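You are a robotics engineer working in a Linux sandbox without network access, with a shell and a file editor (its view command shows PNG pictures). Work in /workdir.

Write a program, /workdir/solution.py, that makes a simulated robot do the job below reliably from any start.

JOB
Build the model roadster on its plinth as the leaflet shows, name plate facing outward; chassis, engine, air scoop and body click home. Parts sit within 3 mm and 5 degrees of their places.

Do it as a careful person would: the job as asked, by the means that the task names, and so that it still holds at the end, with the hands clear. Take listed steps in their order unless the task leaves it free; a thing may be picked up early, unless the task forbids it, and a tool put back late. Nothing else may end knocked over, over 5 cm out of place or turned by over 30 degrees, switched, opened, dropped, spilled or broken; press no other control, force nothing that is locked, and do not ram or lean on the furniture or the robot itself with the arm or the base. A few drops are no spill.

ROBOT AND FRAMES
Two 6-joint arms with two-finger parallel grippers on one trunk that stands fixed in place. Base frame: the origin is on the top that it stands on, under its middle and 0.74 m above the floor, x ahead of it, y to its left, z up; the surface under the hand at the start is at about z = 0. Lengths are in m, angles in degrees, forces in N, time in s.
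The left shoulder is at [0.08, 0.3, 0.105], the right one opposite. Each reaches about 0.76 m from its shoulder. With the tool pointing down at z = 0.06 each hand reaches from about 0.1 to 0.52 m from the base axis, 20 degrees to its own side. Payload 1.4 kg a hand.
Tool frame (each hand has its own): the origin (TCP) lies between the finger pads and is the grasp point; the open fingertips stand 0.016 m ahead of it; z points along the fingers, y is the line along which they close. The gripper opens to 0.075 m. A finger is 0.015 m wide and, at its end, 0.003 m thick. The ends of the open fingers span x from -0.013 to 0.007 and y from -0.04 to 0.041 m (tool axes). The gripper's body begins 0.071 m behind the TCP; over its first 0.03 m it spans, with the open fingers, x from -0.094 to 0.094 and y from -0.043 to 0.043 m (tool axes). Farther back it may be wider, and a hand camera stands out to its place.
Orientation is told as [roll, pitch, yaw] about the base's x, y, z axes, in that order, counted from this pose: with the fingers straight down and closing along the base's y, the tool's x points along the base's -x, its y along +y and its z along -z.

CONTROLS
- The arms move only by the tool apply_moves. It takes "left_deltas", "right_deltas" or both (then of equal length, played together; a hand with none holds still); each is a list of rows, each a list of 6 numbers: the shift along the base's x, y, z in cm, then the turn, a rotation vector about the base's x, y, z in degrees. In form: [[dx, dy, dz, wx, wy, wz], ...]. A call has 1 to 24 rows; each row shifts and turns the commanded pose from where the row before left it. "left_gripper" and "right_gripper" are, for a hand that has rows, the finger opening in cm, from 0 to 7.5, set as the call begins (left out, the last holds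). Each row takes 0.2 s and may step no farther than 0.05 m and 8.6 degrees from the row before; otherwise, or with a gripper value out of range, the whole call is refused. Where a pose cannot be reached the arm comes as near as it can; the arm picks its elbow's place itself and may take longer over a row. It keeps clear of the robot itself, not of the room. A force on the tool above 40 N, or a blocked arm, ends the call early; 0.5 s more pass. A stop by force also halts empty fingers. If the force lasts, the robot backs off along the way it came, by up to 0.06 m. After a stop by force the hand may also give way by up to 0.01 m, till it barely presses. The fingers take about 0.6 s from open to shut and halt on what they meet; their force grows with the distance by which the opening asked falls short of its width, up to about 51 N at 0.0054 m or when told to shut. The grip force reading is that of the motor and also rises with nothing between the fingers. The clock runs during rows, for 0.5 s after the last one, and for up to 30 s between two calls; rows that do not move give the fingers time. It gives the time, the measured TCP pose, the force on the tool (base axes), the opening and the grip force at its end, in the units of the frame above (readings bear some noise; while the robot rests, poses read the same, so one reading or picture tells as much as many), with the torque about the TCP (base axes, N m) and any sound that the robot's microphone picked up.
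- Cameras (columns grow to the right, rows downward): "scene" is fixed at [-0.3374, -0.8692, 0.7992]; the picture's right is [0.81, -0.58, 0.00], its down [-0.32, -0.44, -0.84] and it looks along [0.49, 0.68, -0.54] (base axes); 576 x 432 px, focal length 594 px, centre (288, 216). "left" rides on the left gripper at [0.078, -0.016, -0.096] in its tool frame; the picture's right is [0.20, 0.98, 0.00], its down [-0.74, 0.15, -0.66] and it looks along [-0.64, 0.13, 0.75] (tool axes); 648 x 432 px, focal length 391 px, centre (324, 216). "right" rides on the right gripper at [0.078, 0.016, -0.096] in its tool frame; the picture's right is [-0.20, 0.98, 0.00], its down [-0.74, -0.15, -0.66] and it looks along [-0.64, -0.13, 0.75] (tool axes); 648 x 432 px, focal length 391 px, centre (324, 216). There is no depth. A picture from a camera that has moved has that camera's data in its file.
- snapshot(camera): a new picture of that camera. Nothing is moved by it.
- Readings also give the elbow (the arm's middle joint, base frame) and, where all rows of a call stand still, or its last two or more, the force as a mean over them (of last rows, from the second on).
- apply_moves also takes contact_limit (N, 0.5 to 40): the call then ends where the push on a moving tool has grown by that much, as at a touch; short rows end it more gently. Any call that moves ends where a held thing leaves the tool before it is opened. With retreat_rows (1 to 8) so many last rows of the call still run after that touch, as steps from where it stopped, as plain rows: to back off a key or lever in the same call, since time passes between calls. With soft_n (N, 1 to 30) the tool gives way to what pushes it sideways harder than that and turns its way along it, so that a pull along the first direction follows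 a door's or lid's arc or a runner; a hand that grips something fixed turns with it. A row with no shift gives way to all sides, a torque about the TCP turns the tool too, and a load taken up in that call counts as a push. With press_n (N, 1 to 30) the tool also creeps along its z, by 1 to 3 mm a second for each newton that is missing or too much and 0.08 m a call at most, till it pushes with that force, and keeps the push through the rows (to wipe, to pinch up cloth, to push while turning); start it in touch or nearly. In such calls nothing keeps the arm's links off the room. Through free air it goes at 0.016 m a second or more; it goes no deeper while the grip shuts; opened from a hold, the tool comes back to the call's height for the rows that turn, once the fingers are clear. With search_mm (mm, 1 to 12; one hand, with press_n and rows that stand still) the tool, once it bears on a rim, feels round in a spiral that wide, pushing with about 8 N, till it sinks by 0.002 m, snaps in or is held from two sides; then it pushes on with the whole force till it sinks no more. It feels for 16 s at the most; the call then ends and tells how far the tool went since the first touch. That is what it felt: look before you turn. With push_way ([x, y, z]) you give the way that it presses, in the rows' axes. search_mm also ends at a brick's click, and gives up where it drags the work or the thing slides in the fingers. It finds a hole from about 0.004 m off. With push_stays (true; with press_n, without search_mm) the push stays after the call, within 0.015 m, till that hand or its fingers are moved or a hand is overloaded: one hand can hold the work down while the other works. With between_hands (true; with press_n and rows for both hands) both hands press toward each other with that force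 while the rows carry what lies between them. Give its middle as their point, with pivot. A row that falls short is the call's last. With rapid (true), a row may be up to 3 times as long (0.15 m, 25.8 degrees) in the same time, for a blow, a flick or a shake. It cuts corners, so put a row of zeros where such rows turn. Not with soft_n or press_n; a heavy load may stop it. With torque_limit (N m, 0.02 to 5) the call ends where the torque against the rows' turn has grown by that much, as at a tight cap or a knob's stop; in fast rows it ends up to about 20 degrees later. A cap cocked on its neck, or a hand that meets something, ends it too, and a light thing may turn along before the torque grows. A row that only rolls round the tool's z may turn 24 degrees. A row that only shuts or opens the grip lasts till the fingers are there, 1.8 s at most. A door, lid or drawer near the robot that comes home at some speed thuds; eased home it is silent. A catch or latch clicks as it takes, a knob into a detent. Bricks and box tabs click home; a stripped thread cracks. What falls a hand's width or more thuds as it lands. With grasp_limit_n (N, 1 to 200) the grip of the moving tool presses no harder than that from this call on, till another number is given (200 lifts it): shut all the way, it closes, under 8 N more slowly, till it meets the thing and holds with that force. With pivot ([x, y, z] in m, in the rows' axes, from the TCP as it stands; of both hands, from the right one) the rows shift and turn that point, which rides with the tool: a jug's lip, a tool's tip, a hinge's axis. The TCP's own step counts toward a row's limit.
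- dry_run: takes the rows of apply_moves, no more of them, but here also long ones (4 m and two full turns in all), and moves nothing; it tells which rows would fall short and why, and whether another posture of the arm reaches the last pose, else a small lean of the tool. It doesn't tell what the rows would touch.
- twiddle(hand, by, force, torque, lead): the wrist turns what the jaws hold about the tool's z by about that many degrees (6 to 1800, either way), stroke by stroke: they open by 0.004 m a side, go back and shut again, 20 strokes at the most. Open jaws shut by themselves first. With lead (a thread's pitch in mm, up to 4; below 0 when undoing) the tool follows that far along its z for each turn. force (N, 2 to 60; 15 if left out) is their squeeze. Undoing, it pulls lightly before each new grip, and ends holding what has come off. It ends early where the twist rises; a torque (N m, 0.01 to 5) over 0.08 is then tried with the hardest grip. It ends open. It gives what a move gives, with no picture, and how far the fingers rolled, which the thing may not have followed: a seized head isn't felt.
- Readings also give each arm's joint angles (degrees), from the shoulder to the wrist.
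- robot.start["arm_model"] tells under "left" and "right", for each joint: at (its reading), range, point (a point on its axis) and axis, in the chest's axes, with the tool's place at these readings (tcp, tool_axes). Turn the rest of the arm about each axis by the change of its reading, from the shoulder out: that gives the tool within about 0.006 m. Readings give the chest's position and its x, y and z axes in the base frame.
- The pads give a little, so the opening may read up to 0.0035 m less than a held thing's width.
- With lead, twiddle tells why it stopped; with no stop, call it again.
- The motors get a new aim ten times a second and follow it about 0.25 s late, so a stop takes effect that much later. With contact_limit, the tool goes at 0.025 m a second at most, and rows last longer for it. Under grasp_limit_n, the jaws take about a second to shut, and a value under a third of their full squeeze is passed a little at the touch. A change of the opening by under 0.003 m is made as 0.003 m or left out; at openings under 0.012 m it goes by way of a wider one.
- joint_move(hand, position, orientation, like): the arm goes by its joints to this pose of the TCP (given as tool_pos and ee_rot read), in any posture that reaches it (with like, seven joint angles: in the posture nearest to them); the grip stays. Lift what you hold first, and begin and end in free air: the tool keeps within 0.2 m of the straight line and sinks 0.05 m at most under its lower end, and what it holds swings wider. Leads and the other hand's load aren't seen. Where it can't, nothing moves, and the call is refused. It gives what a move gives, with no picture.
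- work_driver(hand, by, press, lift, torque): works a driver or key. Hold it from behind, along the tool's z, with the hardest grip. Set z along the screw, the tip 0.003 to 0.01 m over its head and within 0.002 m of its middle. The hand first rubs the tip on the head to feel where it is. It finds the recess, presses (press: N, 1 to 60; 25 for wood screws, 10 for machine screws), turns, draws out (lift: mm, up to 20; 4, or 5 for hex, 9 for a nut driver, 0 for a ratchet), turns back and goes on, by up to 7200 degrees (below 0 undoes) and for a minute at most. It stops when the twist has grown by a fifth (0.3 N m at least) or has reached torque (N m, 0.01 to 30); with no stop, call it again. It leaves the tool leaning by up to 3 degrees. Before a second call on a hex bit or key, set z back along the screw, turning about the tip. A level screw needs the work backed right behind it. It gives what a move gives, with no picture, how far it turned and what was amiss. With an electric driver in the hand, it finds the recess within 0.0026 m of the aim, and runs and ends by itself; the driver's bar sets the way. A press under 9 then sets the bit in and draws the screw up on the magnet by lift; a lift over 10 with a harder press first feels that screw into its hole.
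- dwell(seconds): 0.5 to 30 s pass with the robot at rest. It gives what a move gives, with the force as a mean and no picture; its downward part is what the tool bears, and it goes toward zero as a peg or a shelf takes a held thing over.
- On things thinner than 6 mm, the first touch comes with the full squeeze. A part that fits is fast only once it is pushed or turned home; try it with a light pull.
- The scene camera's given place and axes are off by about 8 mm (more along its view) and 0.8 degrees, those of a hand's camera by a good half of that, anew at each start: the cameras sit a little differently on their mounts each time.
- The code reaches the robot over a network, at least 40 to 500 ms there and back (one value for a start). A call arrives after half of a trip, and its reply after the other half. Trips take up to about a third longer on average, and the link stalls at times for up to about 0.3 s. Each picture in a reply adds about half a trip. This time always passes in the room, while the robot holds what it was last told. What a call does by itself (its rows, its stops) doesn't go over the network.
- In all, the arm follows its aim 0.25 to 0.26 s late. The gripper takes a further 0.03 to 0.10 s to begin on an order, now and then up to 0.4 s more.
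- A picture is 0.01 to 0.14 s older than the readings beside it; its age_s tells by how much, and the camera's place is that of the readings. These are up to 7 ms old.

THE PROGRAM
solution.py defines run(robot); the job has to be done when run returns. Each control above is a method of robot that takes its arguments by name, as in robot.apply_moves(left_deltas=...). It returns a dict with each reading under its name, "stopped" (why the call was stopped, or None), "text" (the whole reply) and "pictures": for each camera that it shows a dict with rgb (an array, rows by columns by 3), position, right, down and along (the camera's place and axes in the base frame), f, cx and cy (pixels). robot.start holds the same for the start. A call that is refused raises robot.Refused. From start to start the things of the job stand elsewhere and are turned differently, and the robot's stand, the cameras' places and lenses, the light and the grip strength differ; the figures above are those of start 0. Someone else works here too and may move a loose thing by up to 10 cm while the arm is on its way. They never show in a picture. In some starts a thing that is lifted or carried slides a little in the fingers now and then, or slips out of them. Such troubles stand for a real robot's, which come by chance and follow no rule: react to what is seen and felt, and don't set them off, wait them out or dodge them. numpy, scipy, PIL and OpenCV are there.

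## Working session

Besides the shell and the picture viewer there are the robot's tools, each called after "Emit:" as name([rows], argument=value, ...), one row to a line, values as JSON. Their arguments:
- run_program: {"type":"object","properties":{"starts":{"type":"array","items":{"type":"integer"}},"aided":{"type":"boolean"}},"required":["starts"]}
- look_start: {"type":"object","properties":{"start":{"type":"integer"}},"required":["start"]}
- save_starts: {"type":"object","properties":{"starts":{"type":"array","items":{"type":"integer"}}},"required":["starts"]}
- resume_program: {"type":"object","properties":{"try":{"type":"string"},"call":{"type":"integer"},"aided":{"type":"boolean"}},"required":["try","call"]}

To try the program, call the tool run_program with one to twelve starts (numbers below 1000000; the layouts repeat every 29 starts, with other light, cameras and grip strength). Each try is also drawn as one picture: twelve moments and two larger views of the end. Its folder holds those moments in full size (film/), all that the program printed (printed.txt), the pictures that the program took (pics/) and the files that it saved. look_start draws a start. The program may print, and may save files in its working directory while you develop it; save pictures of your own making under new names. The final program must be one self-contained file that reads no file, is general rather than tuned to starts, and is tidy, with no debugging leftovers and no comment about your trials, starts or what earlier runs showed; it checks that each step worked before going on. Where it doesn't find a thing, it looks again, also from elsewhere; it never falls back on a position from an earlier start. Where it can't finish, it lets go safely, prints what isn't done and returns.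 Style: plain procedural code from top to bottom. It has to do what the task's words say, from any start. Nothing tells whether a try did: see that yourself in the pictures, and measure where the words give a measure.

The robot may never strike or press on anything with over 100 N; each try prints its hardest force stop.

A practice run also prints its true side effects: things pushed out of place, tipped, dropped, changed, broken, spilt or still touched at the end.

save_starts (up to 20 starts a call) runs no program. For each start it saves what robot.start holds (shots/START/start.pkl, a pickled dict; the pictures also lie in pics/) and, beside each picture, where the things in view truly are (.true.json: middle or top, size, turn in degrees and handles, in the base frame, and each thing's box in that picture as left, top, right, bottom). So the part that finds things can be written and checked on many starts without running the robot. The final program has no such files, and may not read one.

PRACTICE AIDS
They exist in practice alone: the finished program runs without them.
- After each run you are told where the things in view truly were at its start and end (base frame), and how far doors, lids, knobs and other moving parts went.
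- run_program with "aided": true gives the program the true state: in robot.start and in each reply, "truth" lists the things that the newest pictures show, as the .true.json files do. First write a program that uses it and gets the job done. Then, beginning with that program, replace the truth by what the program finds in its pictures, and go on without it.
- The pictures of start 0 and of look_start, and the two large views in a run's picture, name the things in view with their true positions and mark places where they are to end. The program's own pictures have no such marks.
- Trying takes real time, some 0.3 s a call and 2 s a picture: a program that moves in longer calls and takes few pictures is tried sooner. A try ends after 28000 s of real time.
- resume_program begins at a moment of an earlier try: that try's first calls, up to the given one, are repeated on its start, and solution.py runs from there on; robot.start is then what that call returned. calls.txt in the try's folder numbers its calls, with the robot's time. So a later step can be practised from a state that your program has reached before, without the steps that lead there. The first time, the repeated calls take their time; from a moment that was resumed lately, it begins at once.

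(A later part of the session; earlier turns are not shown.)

```bash
cd /workdir && cat src/80_look.py src/90_work.py
```

```text
# ---------------------------------------------------------------- looking

SURVEY = ((40, 5, 15, -20, -50, 95), (10, -5, 35, -30, -55, 75), (-10, -10, 20, -15, 0, 80), (-35, 25, -20, -10, -10, 75),
          (-60, 0, 10, -25, 0, 100), (-60, -15, 15, -10, 5, 40), (-20, -15, 40, -20, 40, -85), (25, 5, 5, -15, -5, -110))
BY_SIZE = ("chassis", "body", "rear axle", "front axle", "engine", "radiator", "name plate", "spare wheel", "seat", "windscreen", "air scoop")
POSTURES = np.array([spin(2, yaw * DEG) @ spin(1, a * DEG) @ spin(0, b * DEG) @ DOWNWARD
                     for yaw in range(0, 360, 15) for a in (-45, -30, -15, 0, 15, 30) for b in (-40, -20, 0, 20, 40)])


def first_survey(robot):
    """Look over the whole table with both hands, and learn the arms' errors and where everything lies."""
    arms = [new_arm(robot, hand) for hand in SIDES]
    pictures = []
    for arm in arms:
        drive(arm, [mirrored(arm, (0, 0, 10, -15, 0, 0)), mirrored(arm, PARK)], 0.075)
    for arm in arms:
        own = []
        for degrees in SURVEY:
            drive(arm, [mirrored(arm, degrees)] * 2)
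            own.append(snap(arm))
        drive(arm, [mirrored(arm, PARK)] * 2)
        find_mount(arm, own)
        find_grey(arm, own)
        pictures += own
    floors, sightings = find_floors(arms, pictures)
    world = {"arms": arms, "things": floors + [find_leaflet(pictures, floors)], "plinth": floors[2], "in_vain": []}
    spot_parts(world, pictures)
    return world


def spot_parts(world, pictures):
    """Forget the loose parts and find them anew, the large ones first. For the part wanted next any guess is taken."""
    world["things"] = [thing for thing in world["things"] if thing["built"] or thing["kind"] not in GRIPS]
    left = [step[0] for step in steps_left(world)]
    for kind in sorted(left, key=BY_SIZE.index):
        wanted = kind == left[0] and all(thing["built"] or thing["kind"] != kind for thing in world["things"])
        worth, T = spot_part(kind, pictures, world["things"], world["in_vain"] if wanted else [])
        if worth > (-0.5 if wanted else 0.15):
            world["things"].append(new_thing(kind, T))
    note("survey", world)


def survey_again(world):
    """Look over the whole table once more, from slightly other places, for whatever has been moved."""
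    pictures = []
    for arm, other in zip(world["arms"], world["arms"][::-1]):
        park(world, other)
        for degrees in SURVEY:
            if travel(world, arm, mirrored(arm, degrees + CHANCE.uniform(-4, 4, 6)), 0.075):
                pictures.append(snap(arm))
    if not pictures:
        return
    views, flat = [backdrop(picture, []) for picture in pictures], relief([])
    for floor in world["things"][:len(FLOORS)]:
        things = car_of(world) if floor is world["plinth"] else [floor]
        group, slab = [(thing["model"], inv(floor["pose"]) @ thing["pose"]) for thing in things], slab_of(floor["kind"])
        poses = [pose(spin(2, heading(floor["pose"]) + a * DEG), p) for p in likely_places(slab, views, flat, 4)
                 for a in (-20, 0, 20) if np.linalg.norm(p - floor["pose"][:3, 3]) < 0.16]
        poses = climb(slab, np.array(poses + [floor["pose"]]), views, flat, np.geomspace(0.02, 0.001, 12), 2, 0, 500)
        fits = [fit(group, T, pictures, (), belief((8, 8, 0.3), (0.1, 0.1, 3)), None, (6, 3, 1.5), 150) for T in (floor["pose"], poses[0])]
        T = fits[int(fits[1][1] > fits[0][1] + 0.05)][0]
        for thing, (_, L) in zip(things, group):
            thing["pose"] = T @ L
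    spot_parts(world, pictures)


def middle_of(thing):
    return carry(thing["pose"], thing["model"]["middle"])


def look_at(world, thing, earlier=()):
    """A picture of a thing from near by, from another side than the earlier ones; None if there is no such place.

    A thing in one hand is looked at by the other, from low down and across the fingers.
    """
    point, distance = middle_of(thing), 0.165 + 0.9 * thing["model"]["radius"]
    holder = next((arm for arm in world["arms"] if arm["load"] is thing), None)
    others = nearby(bodies(world["things"], [thing]) + (hand_of(holder) if holder else []), point, 0.1)
    probes = carry(thing["pose"], thing["model"]["spot"][:16]) + (0 if holder else 0.004 * UP)
    options = []
    for arm in [other_arm(world, holder)] if holder else world["arms"]:
        ray = arm["mount"][:3, :3] @ unit([0, -0.22, 1])
        to_eye = -POSTURES @ ray
        bearing = ((np.arcsin(to_eye[:, 2]) - (28 if holder else 48) * DEG) / (20 * DEG)) ** 2
        for picture in earlier:
            bearing += 4 * np.exp((to_eye @ unit(picture["pose"][:3, 3] - point) - 1) / 0.3)
        if holder:
            across = np.abs(to_eye @ tool_now(holder)[:3, 1])
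            bearing += np.where(across > 0.3, 6 * (1 - across), np.inf)
        for reach in distance + np.array([0.05, 0.1, 0.15] if holder else [0, 0.07]):
            angles = angles_for(arm, pose(POSTURES, point - POSTURES @ (arm["mount"][:3, 3] + ray * reach)))
            costs = bearing + posture_costs(arm, angles) / 3 + 20 * (reach - distance) + 0.3 * np.abs(np.nan_to_num(angles) - arm["angles"]).max(1)
            options += [(costs[k], arm, angles[k], point + to_eye[k] * reach) for k in np.flatnonzero(np.isfinite(costs))]
    tries = 0
    for _, arm, angles, eye in sorted(options, key=lambda option: option[0])[:400]:
        hidden = np.any([hidden_by(model, T, probes, eye) for model, T in others] + [np.zeros(len(probes))], 0)
        if hidden.mean() > (0.7 if holder else 0.4) or tool_at(arm, angles)[2, 3] < 0.065:
            continue
        if room(world, arm, angles[None], 0.075, bodies(world["things"]), holder is not None)[0] < 0.015:
            continue
        if (holder or park(world, other_arm(world, arm))) and travel(world, arm, angles, 0.075):
            return snap(arm)
        tries += 1
        if tries == 4:
            break
    return None


def examine(thing, pictures, others):
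    """The poses in which a part may lie, going by pictures from near by, as (merit, whole views, pose), best first."""
    model, point = thing["model"], middle_of(thing)
    views, scene = [backdrop(picture, others) for picture in pictures], scenery(others, point, model["radius"])
    found = judged(model, [thing["pose"]], views, scene, 1)
    for _ in range(3):
        found += guesses(thing["kind"], point, views, others, scene, 4, True)
        found.sort(key=lambda guess: -guess[0])
        found += propped(model, [thing["pose"], found[0][2]], views, scene)
        worth, _, T = max(found, key=lambda guess: guess[0])
        if worth > 1:
            break
        point = carry(T, model["middle"])
    for _ in range(2):
        for view in views:
            seen = fit([(model, np.eye(4))], T, [view], scene["others"], belief(1, 0.05), None, (3, 1.5), 200)[0]
            view["pose"] = shifted(view["pose"], T[:3, 3] - seen[:3, 3])
        T = judged(model, [T], views, scene, 1)[0][2]
    found = judged(model, [T, *mistakable(model, T), *[guess[2] for guess in sorted(found, key=lambda guess: -guess[0])]], views, scene, 12)
    note("inspect", thing, views, found, pictures)
    return found


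def inspect(world, thing):
    """Look at a loose part from several sides until it is clear how it lies. Tells whether it is there."""
    pictures = []
    for count in (3, 5):
        while len(pictures) < count and (picture := look_at(world, thing, pictures)):
            pictures.append(picture)
        found = examine(thing, pictures, [other for other in world["things"] if other is not thing]) if pictures else []
        if not found or found[0][0] < 0.3:
            return False
        worth, _, thing["pose"] = found[0]
        if worth > 0.75 and all(guess[0] < worth - 0.08 for guess in found if gap_between(thing["model"], guess[2], thing["pose"])[1] > 30 * DEG):
            break
    return True


def car_of(world):
    return [world["plinth"]] + [thing for thing in world["things"] if thing["built"]]


def laid_on(world, things, picture, weights):
    """Lay things that belong together on a picture. Gives the pose of the first, and the share of their edges that was found."""
    T = things[0]["pose"]
    group = [(thing["model"], inv(T) @ thing["pose"]) for thing in things]
    others = bodies([thing for thing in world["things"] if "board" not in thing["kind"]], things)
    others = nearby(others + hand_of(other_arm(world, picture["arm"])), T[:3, 3], things[0]["model"]["radius"] + 0.05)
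    begins = [shifted(T, (x * MM, y * MM, 0)) for x, y in ((0, 0), (3, 0), (-3, 0), (0, 3), (0, -3))]
    fits = [fit(group, begin, [picture], others, weights, T, (4, 2, 1), 150) for begin in begins]
    fitted = max(fits, key=lambda option: option[1] - 0.005 * apart(option[0], T)[0] / MM)[0]
    fitted, found, _ = fit(group, fitted, [picture], others, weights, T, (1.5, 1), 400)
    note("refit", things, picture, fitted, found, others)
    return fitted, found


def refit(world, things, picture, weights, least):
    """Move things that belong together to where a picture shows them. Tells whether the least share of their edges was found."""
    T, found = laid_on(world, things, picture, weights)
    move = T @ inv(things[0]["pose"])
    for thing in things if found > least else ():
        thing["pose"] = move @ thing["pose"]
    return found > least


def refit_car(world, picture):
    return refit(world, car_of(world), picture, belief((3, 3, 1), (0.5, 0.5, 1.5)), 0.45)


def side_view(world, thing):
    """A picture by the other hand of the part that one holds over the car, its place told by the car; or None."""
    picture = look_at(world, thing)
    T, found = laid_on(world, car_of(world), picture, belief(4, 1.5)) if picture else (None, 0)
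    return dict(picture, pose=world["plinth"]["pose"] @ inv(T) @ picture["pose"]) if found > 0.45 else None


# ---------------------------------------------------------------- taking, carrying and fitting parts

SHEET = 0.005


def turned_weights(R, weights):
    """Weights given in the axes of R, in the outer axes."""
    return block_diag(R, R) @ weights @ block_diag(R, R).T


def carried(arm):
    """Bring the pose of the part in the hand up to date, and give it."""
    arm["load"]["pose"] = tool_now(arm) @ arm["held"]
    return arm["load"]["pose"]


def see_load(arm, leg, pictures, others=()):
    """Find in pictures how the part sits in the fingers, where it may have slid or turned. Tells whether it was seen.

    A sheet that is held by its faces shows only its edge to the hand's own camera, which tells nothing.
    """
    thing, tool, alone = arm["load"], tool_now(arm), len(pictures) == 1
    if alone and leg["width"] < SHEET:
        return True
    pinch = tool @ pose(p=(0, 0, 0.016 - leg["bite"]))
    group = [(thing["model"], inv(pinch) @ tool @ arm["held"])]
    fits = []
    for slid in (0, 3, 6, 9):
        weights = turned_weights(pinch[:3, :3], belief((2, 0.4, 0.25 if alone and not slid else 1.5), (0.7, 4, 0.7)))
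        for x, tilt in ((0, 0), (-3, 0), (3, 0), (0, -10), (0, 10), (0, -20), (0, 20)):
            begin = pinch @ pose(spin(1, tilt * DEG), (x * MM, 0, slid * MM))
            T, found, _ = fit(group, begin, pictures, others, weights, None, (3, 1.5, 1), 250)
            shift, angle = apart(T, pinch)
            fits.append((found - 0.05 * (slid > 0) - 0.008 * shift / MM - 0.004 * angle / DEG, found, T))
        _, found, T = max(fits, key=lambda option: option[0])
        if found > 0.7:
            break
    note("load", thing, pictures, T @ group[0][1], found, between(pinch, T) @ block_diag(pinch[:3, :3], pinch[:3, :3]), others, tool, arm["held"], leg["bite"])
    if found > 0.4:
        arm["held"] = inv(tool) @ T @ group[0][1]
    carried(arm)
    return found > 0.4


def take(world, thing, leg):
    """Grip a part and lift it. Tells whether it is in the hand."""
    arm, grasp = leg["arm"], leg["grasp"]
    if not park(world, other_arm(world, arm)):
        return False
    if not travel(world, arm, angles_for(arm, backed(thing["pose"] @ grasp, STAND_OFF)), leg["wide"]):
        return False
    before = thing["pose"]
    if not refit(world, [thing], snap(arm), belief((2, 2, 0.4), (0.7, 0.7, 3)), 0.35 if thing["kind"] == "air scoop" else 0.45):
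        return False
    tool = like(thing["model"], thing["pose"], before) @ grasp
    if not (glide(arm, backed(tool, 0.014), 0.008) and settle(arm, backed(tool, 0.014)) and glide(arm, tool) and settle(arm, tool, MM, 2)):
        glide(arm, backed(tool_now(arm), STAND_OFF))
        return False
    taken = inv(tool_now(arm)) @ tool
    set_fingers(arm, 0)
    set_fingers(arm, 0)
    note("gripped", arm, leg, taken)
    slip = between(np.eye(4), taken) * (1, 0, 1, 0, 1, 0)
    arm.update(load=thing, width=leg["width"], held=nudged(np.eye(4), slip) @ inv(grasp))
    for rise, step in ((0.015, 0.003), (0.02, 0.008)):
        if holding(arm):
            glide(arm, shifted(tool_now(arm), rise * UP), step)
    if not holding(arm):
        let_go(world, arm, leg["wide"])
        return False
    see_load(arm, leg, [snap(arm)])
    return True


def let_go(world, arm, opening):
    """Open the fingers where they are and draw them away."""
    thing = arm["load"]
    thing["pose"] = lowered(thing["model"], carried(arm), relief(world["things"]))[0]
    arm["load"] = None
    drive(arm, [arm["angles"] + arm["bias"]])
    set_fingers(arm, opening)
    away = tool_now(arm)
    glide(arm, backed(away, 0.015))
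    glide(arm, backed(away, STAND_OFF), 0.01)


def tool_for(arm, T):
    """The tool pose that brings the part in the hand to pose T."""
    return like(arm["load"]["model"], T, carried(arm)) @ inv(arm["held"])


def bring(world, arm, T):
    """Carry the part in the hand to pose T. Tells whether it got there."""
    return holding(arm) and travel(world, arm, angles_for(arm, T @ inv(arm["held"]))) and holding(arm)


def lay_down(world, leg, places):
    """Put the part in the hand down in the first of these poses that it can be brought to."""
    arm = leg["arm"]
    for T in places:
        if bring(world, arm, shifted(T, 0.025 * UP)):
            see_load(arm, leg, [snap(arm)])
            settle(arm, tool_for(arm, shifted(T, 0.01 * UP)))
            glide(arm, tool_for(arm, shifted(T, -0.0015 * UP)), 0.003)
            break
    let_go(world, arm, leg["wide"])


def place_for(world, step):
    """Where a step's part belongs, going by where the thing lies that it goes on."""
    _, on, place, _, _ = step
    base = next(thing for thing in car_of(world) if thing["kind"] == on)
    return base["pose"] @ pose(p=np.subtract(place, base["built"][2] if base["built"] else 0) * MM)


def take_in(world, leg, in_doubt):
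    """Find the part in the hand and the car anew, in doubt from two sides. Tells whether both were seen."""
    arm = leg["arm"]
    picture = snap(arm)
    seen = see_load(arm, leg, [picture])
    carried(arm)
    if not refit_car(world, picture):
        return False
    side = (in_doubt or not seen or leg["width"] < SHEET) and side_view(world, arm["load"])
    return bool(side) and see_load(arm, leg, [picture, side], bodies(car_of(world)) + hand_of(arm)) or seen


def hover(world, leg, step, offset, in_doubt=False):
    """Hold the part so many mm off its place and look again. Tells whether it got there and all was seen."""
    arm = leg["arm"]
    there = settle(arm, tool_for(arm, place_for(world, step) @ pose(p=np.multiply(offset, MM))), 1.5 * MM, 2)
    return there and holding(arm) and take_in(world, leg, in_doubt)


def shortfall(arm, goal):
    """The step from its goal to where the part in the hand is."""
    return between(goal, like(arm["load"]["model"], carried(arm), goal))


def bear_down(arm, goal, force, sway=0, rock=0):
    """Press the part in the hand down in the bearing of its goal, working it round by so many mm or rocking it by so many degrees.

    Gives its height over the goal, which counts as endless where it has slid off to one side.
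    """
    model, here = arm["load"]["model"], carried(arm)
    goal_here = like(model, goal, here)
    here = pose(goal_here[:3, :3], np.r_[(goal_here if sway else here)[:2, 3], here[2, 3]])
    twist, hinge = min(sway * MM / model["radius"] / 4, 2.5 * DEG), unit(tool_now(arm)[:3, 1] * (1, 1, 0))
    moves = [np.r_[sway * MM * np.cos(a), sway * MM * np.sin(a), 0, rock * DEG * np.cos(a) * hinge + twist * np.sin(2 * a) * UP]
             for a in np.arange(11 if sway or rock else 0) * 45 * DEG + CHANCE.uniform(0, 2 * np.pi)]
    push(arm, [nudged(here, move) @ inv(arm["held"]) for move in moves + [np.zeros(6)]], force, here[:3, 3])
    miss = shortfall(arm, goal)
    note("down", arm, miss, force, sway + rock * 100)
    return miss[2] if np.hypot(*miss[:2]) < 5 * MM else np.inf


def learn_from_touch(arm, rise):
    """A touch tells the part's height better than the camera does: move it so much higher along the line of sight."""
    ray = unit(middle_of(arm["load"]) - (tool_now(arm) @ arm["mount"])[:3, 3])
    arm["held"] = inv(tool_now(arm)) @ shifted(carried(arm), ray * rise / min(ray[2], -0.6))


def feel_in(arm, goal, depth, sure):
    """Lower the part in the hand and work it round until it has sunk into its socket. Gives its height over the goal."""
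    high = first = bear_down(arm, goal, 3)
    if 0.6 * depth < high < depth + 0.004:
        learn_from_touch(arm, 0.7 * (depth - 0.5 * MM - high))
        first = shortfall(arm, goal)[2]
    for force, sway in ((3, 5), (2, 7), (2.5, 10)):
        sunk = high < sure or high < min(first - 0.003, 0.5 * depth)
        if holding(arm) and high < depth + 0.004 and not (sunk or arm["clicked"]):
            high = bear_down(arm, goal, force, sway)
    return high


def click_home(arm, goal, pushes):
    """Press the part in the hand down harder and harder, by (force, degrees of rocking). Tells whether it clicked."""
    for force, rock in pushes:
        if arm["clicked"] or not holding(arm) or bear_down(arm, goal, force, 0, rock) == np.inf:
            break
    return arm["clicked"]


def insert(world, leg, step, attempt):
    """Lower the part in the hand into its place and push it home. Tells whether it went home."""
    arm, goal, depth, clicks = leg["arm"], place_for(world, step), step[3] * MM, step[4]
    deep = max(0.5 * depth + 0.6 * MM * clicks, 2.4 * MM)
    dither = min(attempt // 2, 3) * 0.5 * MM * spin(2, attempt * 137 * DEG)[0]
    settle(arm, tool_for(arm, shifted(goal, (depth + 2.5 * MM) * UP + dither)), 0.7 * MM)
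    note("hover", shortfall(arm, goal))
    glide(arm, tool_for(arm, shifted(goal, dither)), 0.002)
    high = feel_in(arm, goal, depth, deep if clicks else 1.6 * MM)
    home = holding(arm) and high < deep
    if clicks and home:
        rock = min(4, 1.5 * MM / arm["load"]["model"]["radius"] / DEG)
        home = click_home(arm, goal, ((7, 0), (12, 0), (17, 0), (22, 0), (22, rock), (27, 0), (32, rock)))
    elif clicks:
        home = click_home(arm, goal, ((9, 0), (17, 0)) if attempt % 3 == 2 and high < depth + 0.004 else ())
    elif home:
        bear_down(arm, goal, 6)
        if (leg["width"] < SHEET or high > 1.6 * MM) and bear_down(arm, goal, 1) < deep and take_in(world, leg, True):
            goal = place_for(world, step)
            home = bear_down(arm, goal, 6) < deep
    bear_down(arm, goal, 1)
    return home


def work_in(world, leg, step):
    """Insert the part in the hand, looking again after each miss. Tells whether it went home."""
    arm = leg["arm"]
    arm["clicked"] = False
    for attempt in range(8):
        if not hover(world, leg, step, (0, 0, step[3] + 5), attempt > 0):
            return False
        if insert(world, leg, step, attempt):
            return True
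        glide(arm, shifted(tool_now(arm), 0.006 * UP))
    return False


def sits(world, thing, step, share=1.0):
    """Whether a part lies within this share of the play that its place allows."""
    off, angle = gap_between(thing["model"], thing["pose"], place_for(world, step))
    return off < 2.5 * MM * share and angle < 4.4 * DEG * share


def in_place(world, thing, step, picture):
    """Whether a part sits in its place, going by this picture and in doubt by two more."""
    model, plinth, views = thing["model"], world["plinth"], []
    while picture:
        refit_car(world, picture)
        views.append((picture, inv(plinth["pose"]) @ picture["pose"]))
        goal, pictures = place_for(world, step), [dict(view, pose=plinth["pose"] @ L) for view, L in views]
        begins = [goal, shifted(goal, (step[3] - 1) * MM * UP)]
        begins += [goal @ pose(spin(axis, tilt * DEG), 0.002 * UP) for axis in (0, 1) for tilt in both(7)]
        fits = [fit([(model, np.eye(4))], T, pictures, bodies(car_of(world), [thing]), belief(2, 4), None, (3, 1.5, 1), 300) for T in begins]
        thing["pose"], found, _ = max(fits, key=lambda option: option[1] + 0.04 * (option is fits[0]))
        note("check", world, thing, pictures, goal, [f[1] for f in fits])
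        if found > 0.5 and sits(world, thing, step, (0.75, 0.85, 1)[len(views) - 1]):
            return True
        picture = len(views) < 3 and look_at(world, thing, pictures)
    return False


def mount(world, thing, leg, step):
    """Fit the part in the hand to the car. Tells whether it sits in its place."""
    arm, (kind, _, place, depth, clicks) = leg["arm"], step
    aside = {"seat": (0, 4 * np.sign(place[1])), "body": (-4, 0)}.get(kind)
    stops = [(*aside, high) for high in (46, 30, depth + 6)] if aside else [(0, 0, depth + 20)]
    if bring(world, arm, shifted(leg["target"], place_for(world, step)[:3, :3] @ stops[0] * MM)):
        home = all(hover(world, leg, step, stop) for stop in stops) and work_in(world, leg, step)
        park(world, other_arm(world, arm))
        if home:
            let_go(world, arm, leg["loose"])
            return clicks or in_place(world, thing, step, snap(arm))
        if holding(arm):
            glide(arm, shifted(tool_now(arm), (stops[0][2] * MM - shortfall(arm, place_for(world, step))[2]) * UP))
    lay_down(world, leg, [leg["origin"]])
    survey_again(world)
    return False


def locate(world, step):
    """A loose part for this step, looked at from near by; None if there is none to be seen."""
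    for round_ in range(5):
        if round_:
            survey_again(world)
        loose = [thing for thing in world["things"] if thing["kind"] == step[0] and not thing["built"]]
        for thing in sorted(loose, key=lambda thing: apart(thing["pose"], place_for(world, step))[0]):
            if inspect(world, thing):
                world["in_vain"] = []
                return thing
            world["in_vain"].append(middle_of(thing))
    return None


def work_on(world, thing, step):
    """Carry a part to its place, or to a lay-by on the way there. Tells whether it now sits in its place."""
    if not step[4] and sits(world, thing, step):
        return True
    leg = plan(world, thing, place_for(world, step))
    note("plan", thing, leg)
    if leg is None:
        survey_again(world)
    elif take(world, thing, leg):
        if leg["final"]:
            return mount(world, thing, leg, step)
        lay_down(world, leg, [leg["target"], leg["origin"]])
    return False


def steps_left(world):
    return [step for step in STEPS if all(thing["built"] != step for thing in world["things"])]


def check_car(world):
    """Look again at the parts that merely sit on the car; any that has come off is loose again."""
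    for thing in car_of(world)[1:]:
        step = thing["built"]
        if not step[4] and "axle" not in step[0]:
            if in_place(world, thing, step, look_at(world, thing)):
                thing["pose"] = place_for(world, step)
            else:
                thing["built"] = None
                note("OFF", step[0])


def run(robot):
    world = first_survey(robot)
    tries = dict.fromkeys(STEPS, 0)
    while steps_left(world):
        step = steps_left(world)[0]
        tries[step] += 1
        thing = locate(world, step) if tries[step] <= 10 else None
        if thing is None:
            break
        if work_on(world, thing, step):
            thing.update(pose=place_for(world, step), built=step)
            note("DONE", step[0])
        if [left[0] for left in steps_left(world)[:1]] in ([], ["body"]):
            check_car(world)
    for arm in world["arms"]:
        park(world, arm)
    left = [step[0] for step in steps_left(world)]
    print("Not done: " + ", ".join(left) if left else "The roadster is built.")
```

```bash
cd /workdir && cat src/40_arm.py src/45_move.py src/50_see.py
```

```text
# ---------------------------------------------------------------- the arms' geometry

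SIDES = {"left": 1, "right": -1}
DOWNWARD = np.diag([-1.0, 1.0, -1.0])
LINKS = ((2, (0.02, 0, 0)), (1, (0, 0, 0.264)), (1, (0.245, 0, 0.06)), (1, (0, 0, -0.074)), (0, (0, 0, 0)),
         (2, (-0.044, 0, -0.1663)))
MASSES = np.array([0, 1.4, 1.0, 0.45, 0.4, 0.8])
LOWEST = np.radians([-148, -88, -66, -178, -88, -118])
HIGHEST = np.radians([148, 118, 85, -2, 88, 118])
STIFFNESS = np.array([80, 80, 80, 10, 10, 10.0])


def shoulder(side):
    return np.array([0.06, 0.3 * side, 0.105])


def links(side, angles):
    """Poses of the six links and of the tool."""
    T = np.zeros(angles.shape[:-1] + (7, 4, 4))
    T[..., 3, 3] = 1
    R, p = np.eye(3), shoulder(side)
    for k, (axis, length) in enumerate(LINKS):
        R = R @ spin(axis, angles[..., k])
        T[..., k, :3, :3], T[..., k, :3, 3] = R, p
        p = p + R @ length
    T[..., 6, :3, :3], T[..., 6, :3, 3] = R @ DOWNWARD, p
    return T


def joint_axes(frames):
    return np.stack([frames[..., k, :3, axis] for k, (axis, _) in enumerate(LINKS)], -2)


def gravity_torques(frames):
    origins = frames[..., :3, 3]
    middles = (origins[..., :-1, :] + origins[..., 1:, :]) / 2
    mass = np.cumsum(MASSES[::-1])[::-1]
    moment = np.flip(np.cumsum(np.flip(middles * MASSES[:, None], -2), -2), -2) - origins[..., :-1, :] * mass[:, None]
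    return (np.cross(moment, -9.81 * UP) * joint_axes(frames)).sum(-1)


def solve(side, T):
    """Joint angles for tool poses; nan where the arm is too short."""
    R = T[..., :3, :3]
    wrist = T[..., :3, 3] - R @ DOWNWARD @ LINKS[5][1] - shoulder(side)
    swing = np.arctan2(wrist[..., 1], wrist[..., 0])
    M = spin(2, -swing) @ R @ DOWNWARD
    pitch = np.arctan2(M[..., 0, 2], M[..., 2, 2])
    out = np.hypot(wrist[..., 0], wrist[..., 1]) - 0.02 + 0.074 * np.sin(pitch)
    high = wrist[..., 2] + 0.074 * np.cos(pitch)
    upper, fore = 0.264, np.hypot(0.245, 0.06)
    cosine = (out ** 2 + high ** 2 - upper ** 2 - fore ** 2) / (2 * upper * fore)
    bend = np.arccos(np.where(np.abs(cosine) < 1, cosine, np.nan))
    lean = np.arctan2(out, high) - np.arctan2(fore * np.sin(bend), upper + fore * np.cos(bend))
    elbow = bend - np.arctan2(0.245, 0.06)
    return np.stack([swing, lean, elbow, pitch - lean - elbow, np.arcsin(np.clip(-M[..., 1, 2], -1, 1)),
                     np.arctan2(M[..., 1, 0], M[..., 1, 1])], -1)


def leeway(angles):
    """Degrees left to the nearest joint limit."""
    return np.nan_to_num(np.minimum(angles - LOWEST, HIGHEST - angles).min(-1) / DEG, nan=-99)


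def offsets(arm, angles):
    """By how much the joints truly stand off their readings."""
    return arm["errors"][6:12] + arm["errors"][12:18] * gravity_torques(links(arm["side"], angles))


def mountings(arm):
    """The corrections at the foot of the arm and at its tool."""
    foot = pose(p=shoulder(arm["side"]))
    return nudged(foot, arm["errors"][:6]) @ inv(foot), nudged(np.eye(4), arm["errors"][18:])


def true_links(arm, angles):
    foot, tip = mountings(arm)
    frames = foot @ links(arm["side"], angles + offsets(arm, angles))
    frames[..., 6, :, :] = frames[..., 6, :, :] @ tip
    return frames


def tool_at(arm, angles):
    """Where the tool truly is at these joint readings."""
    return true_links(arm, angles)[..., 6, :, :]


def angles_for(arm, T):
    """The joint readings that truly bring the tool to these poses."""
    foot, tip = mountings(arm)
    angles = solve(arm["side"], inv(foot) @ T @ inv(tip))
    return angles - offsets(arm, angles - arm["errors"][6:12])


def arm_balls(arm, angles):
    """Middles and radii of balls that fill the arm from the gripper's body back."""
    balls = [(6, (x, y, -0.08), 0.012) for x in (-0.084, -0.04, 0.0) for y in both(0.034)]
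    balls += [(6, (0.081, -0.016 * arm["side"], -0.102), 0.02), (6, (0.04, -0.01 * arm["side"], -0.112), 0.018),
              (6, (-0.044, 0, -0.105), 0.034), (6, (-0.044, 0, -0.14), 0.034), (4, (0, 0, 0), 0.04),
              (3, (0.05, 0, -0.074), 0.04), (3, (0.04, 0, -0.02), 0.035), (3, (0, 0, 0), 0.045)]
    balls += [(2, (x, 0, 0.06), 0.04) for x in (0.06, 0.12, 0.18)] + [(1, (0, 0, z), 0.045) for z in (0.264, 0.2, 0.13, 0.065, 0)]
    link, place, radius = map(np.array, zip(*balls))
    frames = true_links(arm, angles)[..., link, :, :]
    return np.einsum("...kij,kj->...ki", frames[..., :3, :3], place) + frames[..., :3, 3], radius


def finger_skin():
    """Points all over one finger, closest together at its tip."""
    z, near, far, a, b = np.array(FINGER[::-1], float).T
    points = []
    for level in (16, 13, 10, 6.5, 3, -1, -5, -10, -15, -21, -28, -36, -44, -52, -61, -70):
        x0, x1, t0, t1 = (np.interp(level, z, v) for v in (near, far, a, b))
        for t in np.linspace(0, 1, int((x0 - x1) / (4 + (16 - level) / 8)) + 2):
            points += [(x0 + t * (x1 - x0), y, level) for y in (0.035 * (16 - level), t0 + t * (t1 - t0))]
    return np.array(points) * MM


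SKIN = finger_skin()


def finger_points(opening):
    """Points all over the two fingers, in the tool frame."""
    points = SKIN + (0, opening / 2, 0)
    return np.vstack([points, points * (1, -1, 1)])


def off_line(points, a, b):
    """Distance of points from the stretch between a and b."""
    way, reach = np.subtract(b, a), points - a
    t = ((reach * way).sum(-1) / (way * way).sum(-1)).clip(0, 1)
    return np.linalg.norm(reach - t[..., None] * way, axis=-1)


def whole_arm(arm, angles, opening):
    """Balls that fill the arm and its fingers."""
    middles, radii = arm_balls(arm, angles)
    fingers = carry_each(tool_at(arm, angles), finger_points(opening)[::7])
    return np.concatenate([middles, fingers], -2), np.r_[radii, np.full(fingers.shape[-2], 0.004)]


def own_room(arm, angles, opening):
    """For each row of joint angles the gap between the hand and the robot's own upper arm, feet and mast."""
    middles, radii = whole_arm(arm, angles, opening)
    hand, hand_radii = np.delete(middles, slice(14, 22), 1), np.delete(radii, slice(14, 22))
    upper, foot = true_links(arm, angles)[:, None, 1:3, :3, 3], shoulder(arm["side"])
    spare = np.min([off_line(hand, foot * (1, 1, 0), foot) - 0.068, off_line(hand, upper[..., 0, :], upper[..., 1, :]) - 0.055,
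                    off_line(np.abs(hand), (0.06, 0.2, 0), (0.06, 0.4, 0)) - 0.055, off_line(hand, (0, 0, 0), (0, 0, 0.03)) - 0.07], 0)
    return np.minimum((spare - hand_radii).min(1), (off_line(middles, (0, 0, 0), (0, 0, 0.8)) - radii - 0.043).min(1))


def jacobian(arm, angles, point):
    """How each joint moves and turns what the tool holds at this point."""
    frames = true_links(arm, angles)
    axes = joint_axes(frames)
    return np.c_[np.cross(axes, point - frames[:6, :3, 3]), axes].T


# ---------------------------------------------------------------- moving

PLAY = np.radians([0.13, 0, 0, 0, 0.1, 0.1])
LAG = np.radians([0.15, 0.32, 0.2, 0.21, 0.18, 0.19]) + PLAY
USUAL_ERRORS = np.r_[0, 0, 0, np.radians([0, -0.9, 0]), np.zeros(6), np.radians([0, 0.03, 0.03, 0.27, 0.27, 0]), -0.9 * MM, 0, -1.5 * MM, 0, 0, 0]


def read_pose(reply, hand):
    R = Rotation.from_euler("xyz", reply[hand + "_ee_rot"], degrees=True).as_matrix()
    return pose(R @ DOWNWARD, reply[hand + "_tool_pos"])


def camera_pose(shot):
    return pose(Rotation.from_matrix(np.c_[shot["right"], shot["down"], shot["along"]]).as_matrix(), shot["position"])


def new_arm(robot, hand):
    tool = read_pose(robot.start, hand)
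    angles = solve(SIDES[hand], tool)
    mount = inv(tool) @ camera_pose(robot.start["pictures"][hand])
    return {"robot": robot, "hand": hand, "side": SIDES[hand], "angles": angles, "aim": angles, "bias": np.zeros(6),
            "errors": USUAL_ERRORS, "read_mount": mount, "mount": mount, "opening": robot.start[hand + "_opening"],
            "load": None, "barred": [], "clicked": False}


def mirrored(arm, degrees):
    """Joint angles given for the left arm, for either arm."""
    return np.radians(degrees) * np.array([arm["side"], 1, 1, 1, arm["side"], arm["side"]])


def tool_now(arm):
    return tool_at(arm, arm["angles"])


def follow_motors(arm, tool):
    """Take in a reading of the tool's pose; a joint with play moves only once its motor has crossed that."""
    motors = solve(arm["side"], tool)
    arm["angles"] = arm["angles"].clip(motors - PLAY, motors + PLAY)


def stops_along(arm, path):
    """Joint angles, a row apart, that take the commanded pose through these."""
    stops, pace = [arm["aim"]], 0.7 if arm["load"] else 1
    for goal in path:
        fine = links(arm["side"], np.linspace(stops[-1], goal, 9))[:, 6]
        count = 8 * max(max(d / 0.04, a / (7.5 * DEG)) for d, a in map(apart, fine, fine[1:])) / pace
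        stops += list(np.linspace(stops[-1], goal, int(count) + 2)[1:])
    return np.array(stops)


def drive(arm, path, opening=None):
    """Command the arm through joint angles. Tells whether it ran to their end."""
    hand, stops = arm["hand"], stops_along(arm, path)
    grip = {} if opening is None else {hand + "_gripper": float(np.clip(opening * 100, 0, 7.5))}
    for some in (stops[first:first + 25] for first in range(0, len(stops) - 1, 24)):
        poses = links(arm["side"], some)[:, 6]
        rows = {hand + "_deltas": [(between(A, B) / np.repeat([0.01, DEG], 3)).tolist() for A, B in zip(poses, poses[1:])]}
        if own_room(arm, some, 0.075).min() < 0.03 and "short" in arm["robot"].dry_run(**rows)["text"]:
            arm["barred"].append(path[-1])
            return False
        reply = arm["robot"].apply_moves(**rows, **grip)
        follow_motors(arm, read_pose(reply, hand))
        arm["aim"], arm["opening"] = some[-1], reply[hand + "_opening"]
        arm["clicked"] |= "snap" in reply["text"]
        if reply["stopped"] or "short" in reply["text"]:
            arm["aim"], arm["bias"] = arm["angles"], np.zeros(6)
            return False
    return True


def set_fingers(arm, opening):
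    return drive(arm, [arm["aim"]] * 5, opening)


def lag_between(begin, end):
    """By how much the joints trail their command after a move."""
    return LAG * np.tanh((end - begin) / (0.12 * DEG))


def learn_bias(arm, begin):
    """Learn from a move through free air by how much the joints stand off their command, their lag aside."""
    miss = arm["aim"] - arm["angles"] - lag_between(begin, arm["angles"]) - arm["bias"]
    arm["bias"] = arm["bias"] + 0.25 * miss.clip(-0.6 * DEG, 0.6 * DEG)


def glide(arm, goal, step=0.004):
    """Move the tool straight to a pose, allowing for the lag of the joints."""
    begin = tool_now(arm)
    move = between(begin, goal)
    count = int(max(np.linalg.norm(move[:3]), 0.15 * np.linalg.norm(move[3:])) / step) + 1
    path = angles_for(arm, np.array([nudged(begin, move * k / count) for k in range(1, count + 1)]))
    return leeway(path).min() > 0 and drive(arm, list(path + lag_between(arm["angles"], path[-1]) + arm["bias"]))


def settle(arm, goal, within=MM, tries=3):
    """Bring the tool to a pose in free air, as nearly as friction lets it. Tells whether it came near."""
    for k in range(tries + 1):
        miss, begin = between(tool_now(arm), goal), arm["angles"]
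        if k == tries or np.linalg.norm(miss[:3] * (1, 1, 0.6)) < within and np.linalg.norm(miss[3:]) < DEG:
            return np.linalg.norm(miss[:3]) < 0.005
        if not glide(arm, goal):
            return False
        learn_bias(arm, begin)


def push(arm, stances, force, point):
    """Wind the joints up from each of these tool poses in turn, so that the tool presses down at a point with this force."""
    angles = angles_for(arm, np.array(stances))
    aims = angles + arm["bias"] - force * jacobian(arm, angles[0], point)[2] / STIFFNESS
    if not np.isfinite(aims).all():
        return False
    aims = aims.clip(LOWEST + DEG, HIGHEST - DEG)
    return drive(arm, [(arm["aim"] + aims[0]) / 2, *aims, aims[-1]])


def holding(arm):
    """Whether the fingers stand as far apart as the part that they took."""
    return abs(arm["opening"] - arm["width"] + 0.0015) < 0.0035 and arm["opening"] > 0.001


# ---------------------------------------------------------------- pictures and the arms' own errors

TONES = (np.sqrt(np.arange(256) / 255) * 255 * 256).astype(np.uint16)
EXPECTED_ERRORS = np.r_[[8 * MM] * 3, [0.7 * DEG] * 3, np.radians([1, 1, 1, 2.5, 2.5, 2.5]),
                        np.radians([0.01, 0.1, 0.1, 0.5, 0.5, 0.01]), [1.5 * MM] * 3, [0.4 * DEG] * 3]
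WOBBLE = np.diag(np.repeat([0.5 * MM, 0.15 * DEG], 3) ** 2)


def snap(arm):
    shot = arm["robot"].snapshot(camera=arm["hand"])["pictures"][arm["hand"]]
    follow_motors(arm, camera_pose(shot) @ inv(arm["read_mount"]))
    picture = {"arm": arm, "angles": arm["angles"], "opening": arm["opening"], "rgb": shot["rgb"], "f": shot["f"],
               "centre": np.array([shot["cx"], shot["cy"]]) - 0.5, "pose": tool_now(arm) @ arm["mount"],
               "tone": cv2.GaussianBlur(TONES[shot["rgb"]], (0, 0), 0.6)}
    picture["free"] = beside_gripper(picture)
    return picture


def fingers_at(tool, opening):
    return [(model, tool @ pose(p=(0, s * opening / 2, 0))) for s, model in FINGERS.items()]


def hand_of(arm):
    """Fingers and body of a gripper, as things that hide others."""
    return fingers_at(tool_now(arm), arm["opening"]) + [(PALM, tool_now(arm))]


def beside_gripper(picture):
    """Mask of the pixels that the camera's own gripper leaves free."""
    own = dict(picture, pose=picture["arm"]["mount"])
    mask = np.zeros(picture["rgb"].shape[:2], np.uint8)
    pieces = [carry(T, corners) for model, T in fingers_at(np.eye(4), picture["opening"]) for corners in model["solids"]]
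    for corners in pieces + [block((-93, 12), both(46), (-85, -69)) * MM]:
        cv2.fillConvexPoly(mask, cv2.convexHull(np.rint(project(own, corners)[0]).astype(np.int32)), 1)
    mask[[0, -1]] = mask[:, [0, -1]] = 1
    return cv2.dilate(mask, np.ones((7, 7), np.uint8)) == 0


def find_mount(arm, pictures):
    """Find how the camera sits on its gripper from the outline of the fingers."""
    free = np.zeros(pictures[0]["free"].shape, bool)
    free[3:300, 3:-3] = True
    tone = np.mean([picture["tone"] for picture in pictures], 0, dtype=np.float32)
    still = dict(pictures[0], pose=arm["read_mount"], free=free, tone=tone)
    fingers = fingers_at(np.eye(4), still["opening"])
    begins = [pose(p=arm["read_mount"][:3, :3] @ (x, y, z) * MM) for x in (-5, 0, 5) for y in (-5, 0, 5) for z in (-9, 0, 9)]
    fits = [fit(fingers, T, [still], (), belief(12, 0.5), np.eye(4), (8, 4, 2), 120) for T in begins]
    T = fit(fingers, max(fits, key=lambda f: f[1])[0], [still], (), belief(12, 0.5), np.eye(4), (1.5, 1, 1))[0]
    arm["mount"] = inv(T) @ arm["read_mount"]
    for picture in pictures:
        picture["free"] = beside_gripper(picture)
        picture["pose"] = tool_at(arm, picture["angles"]) @ arm["mount"]


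def error_effects(arm, angles, point):
    """How each of the arm's errors moves and turns a thing at this point that the camera sees."""
    frames = true_links(arm, angles)

    def turning(axes, origins):
        return np.c_[np.cross(axes, point - origins), axes]

    def sliding(axes):
        return np.c_[axes, 0 * axes]

    joints, tool_axes = turning(joint_axes(frames), frames[:6, :3, 3]), frames[6, :3, :3].T
    sag = joints * gravity_torques(links(arm["side"], angles))[:, None]
    return np.vstack([sliding(np.eye(3)), turning(np.eye(3), shoulder(arm["side"])), joints, sag,
                      sliding(tool_axes), turning(tool_axes, frames[6, :3, 3])]).T


def sighting(picture, mark, T, firmness):
    """Record that a picture shows a landmark at pose T."""
    return {"arm": picture["arm"], "angles": picture["angles"], "mark": mark, "local": inv(picture["pose"]) @ T,
            "weights": firmness @ np.linalg.inv(np.eye(6) + WOBBLE @ firmness)}


def calibrate(arms, sightings, rounds=4):
    """Adjust the arms' errors and the poses of the landmarks, which lie flat on the table, until all sightings agree."""
    marks = list({id(s["mark"]): s["mark"] for s in sightings}.values())
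    first = {id(arm): 24 * k for k, arm in enumerate(arms)} | {id(mark): 48 + 6 * k for k, mark in enumerate(marks)}
    flat = belief((500, 500, 0.1), (0.03, 0.03, 90))
    for k in range(rounds):
        H = block_diag(*[np.diag(EXPECTED_ERRORS ** -2)] * 2, *[flat] * len(marks))
        pull = H @ np.concatenate([USUAL_ERRORS - arm["errors"] for arm in arms] + [between(m["pose"], levelled(m["pose"])) for m in marks])
        for s in sightings:
            arm, mark = s["arm"], s["mark"]
            miss = between(tool_at(arm, s["angles"]) @ arm["mount"] @ s["local"], mark["pose"])
            s["misfit"] = miss @ s["weights"] @ miss
            weights = s["weights"] / (1 + s["misfit"] / (15 * 8 ** max(rounds - 3 - k, 0)))
            J = np.c_[error_effects(arm, s["angles"], mark["pose"][:3, 3]), -np.eye(6)]
            index = np.r_[first[id(arm)] + np.arange(24), first[id(mark)] + np.arange(6)]
            H[np.ix_(index, index)] += J.T @ weights @ J
            pull[index] += J.T @ weights @ miss
        step = np.linalg.solve(H, pull)
        for arm in arms:
            arm["errors"] = arm["errors"] + step[first[id(arm)]:][:24]
        for mark in marks:
            mark["pose"] = nudged(mark["pose"], step[first[id(mark)]:][:6])


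def levelled(T, z=0.0):
    return pose(spin(2, heading(T)), (T[0, 3], T[1, 3], z))
```

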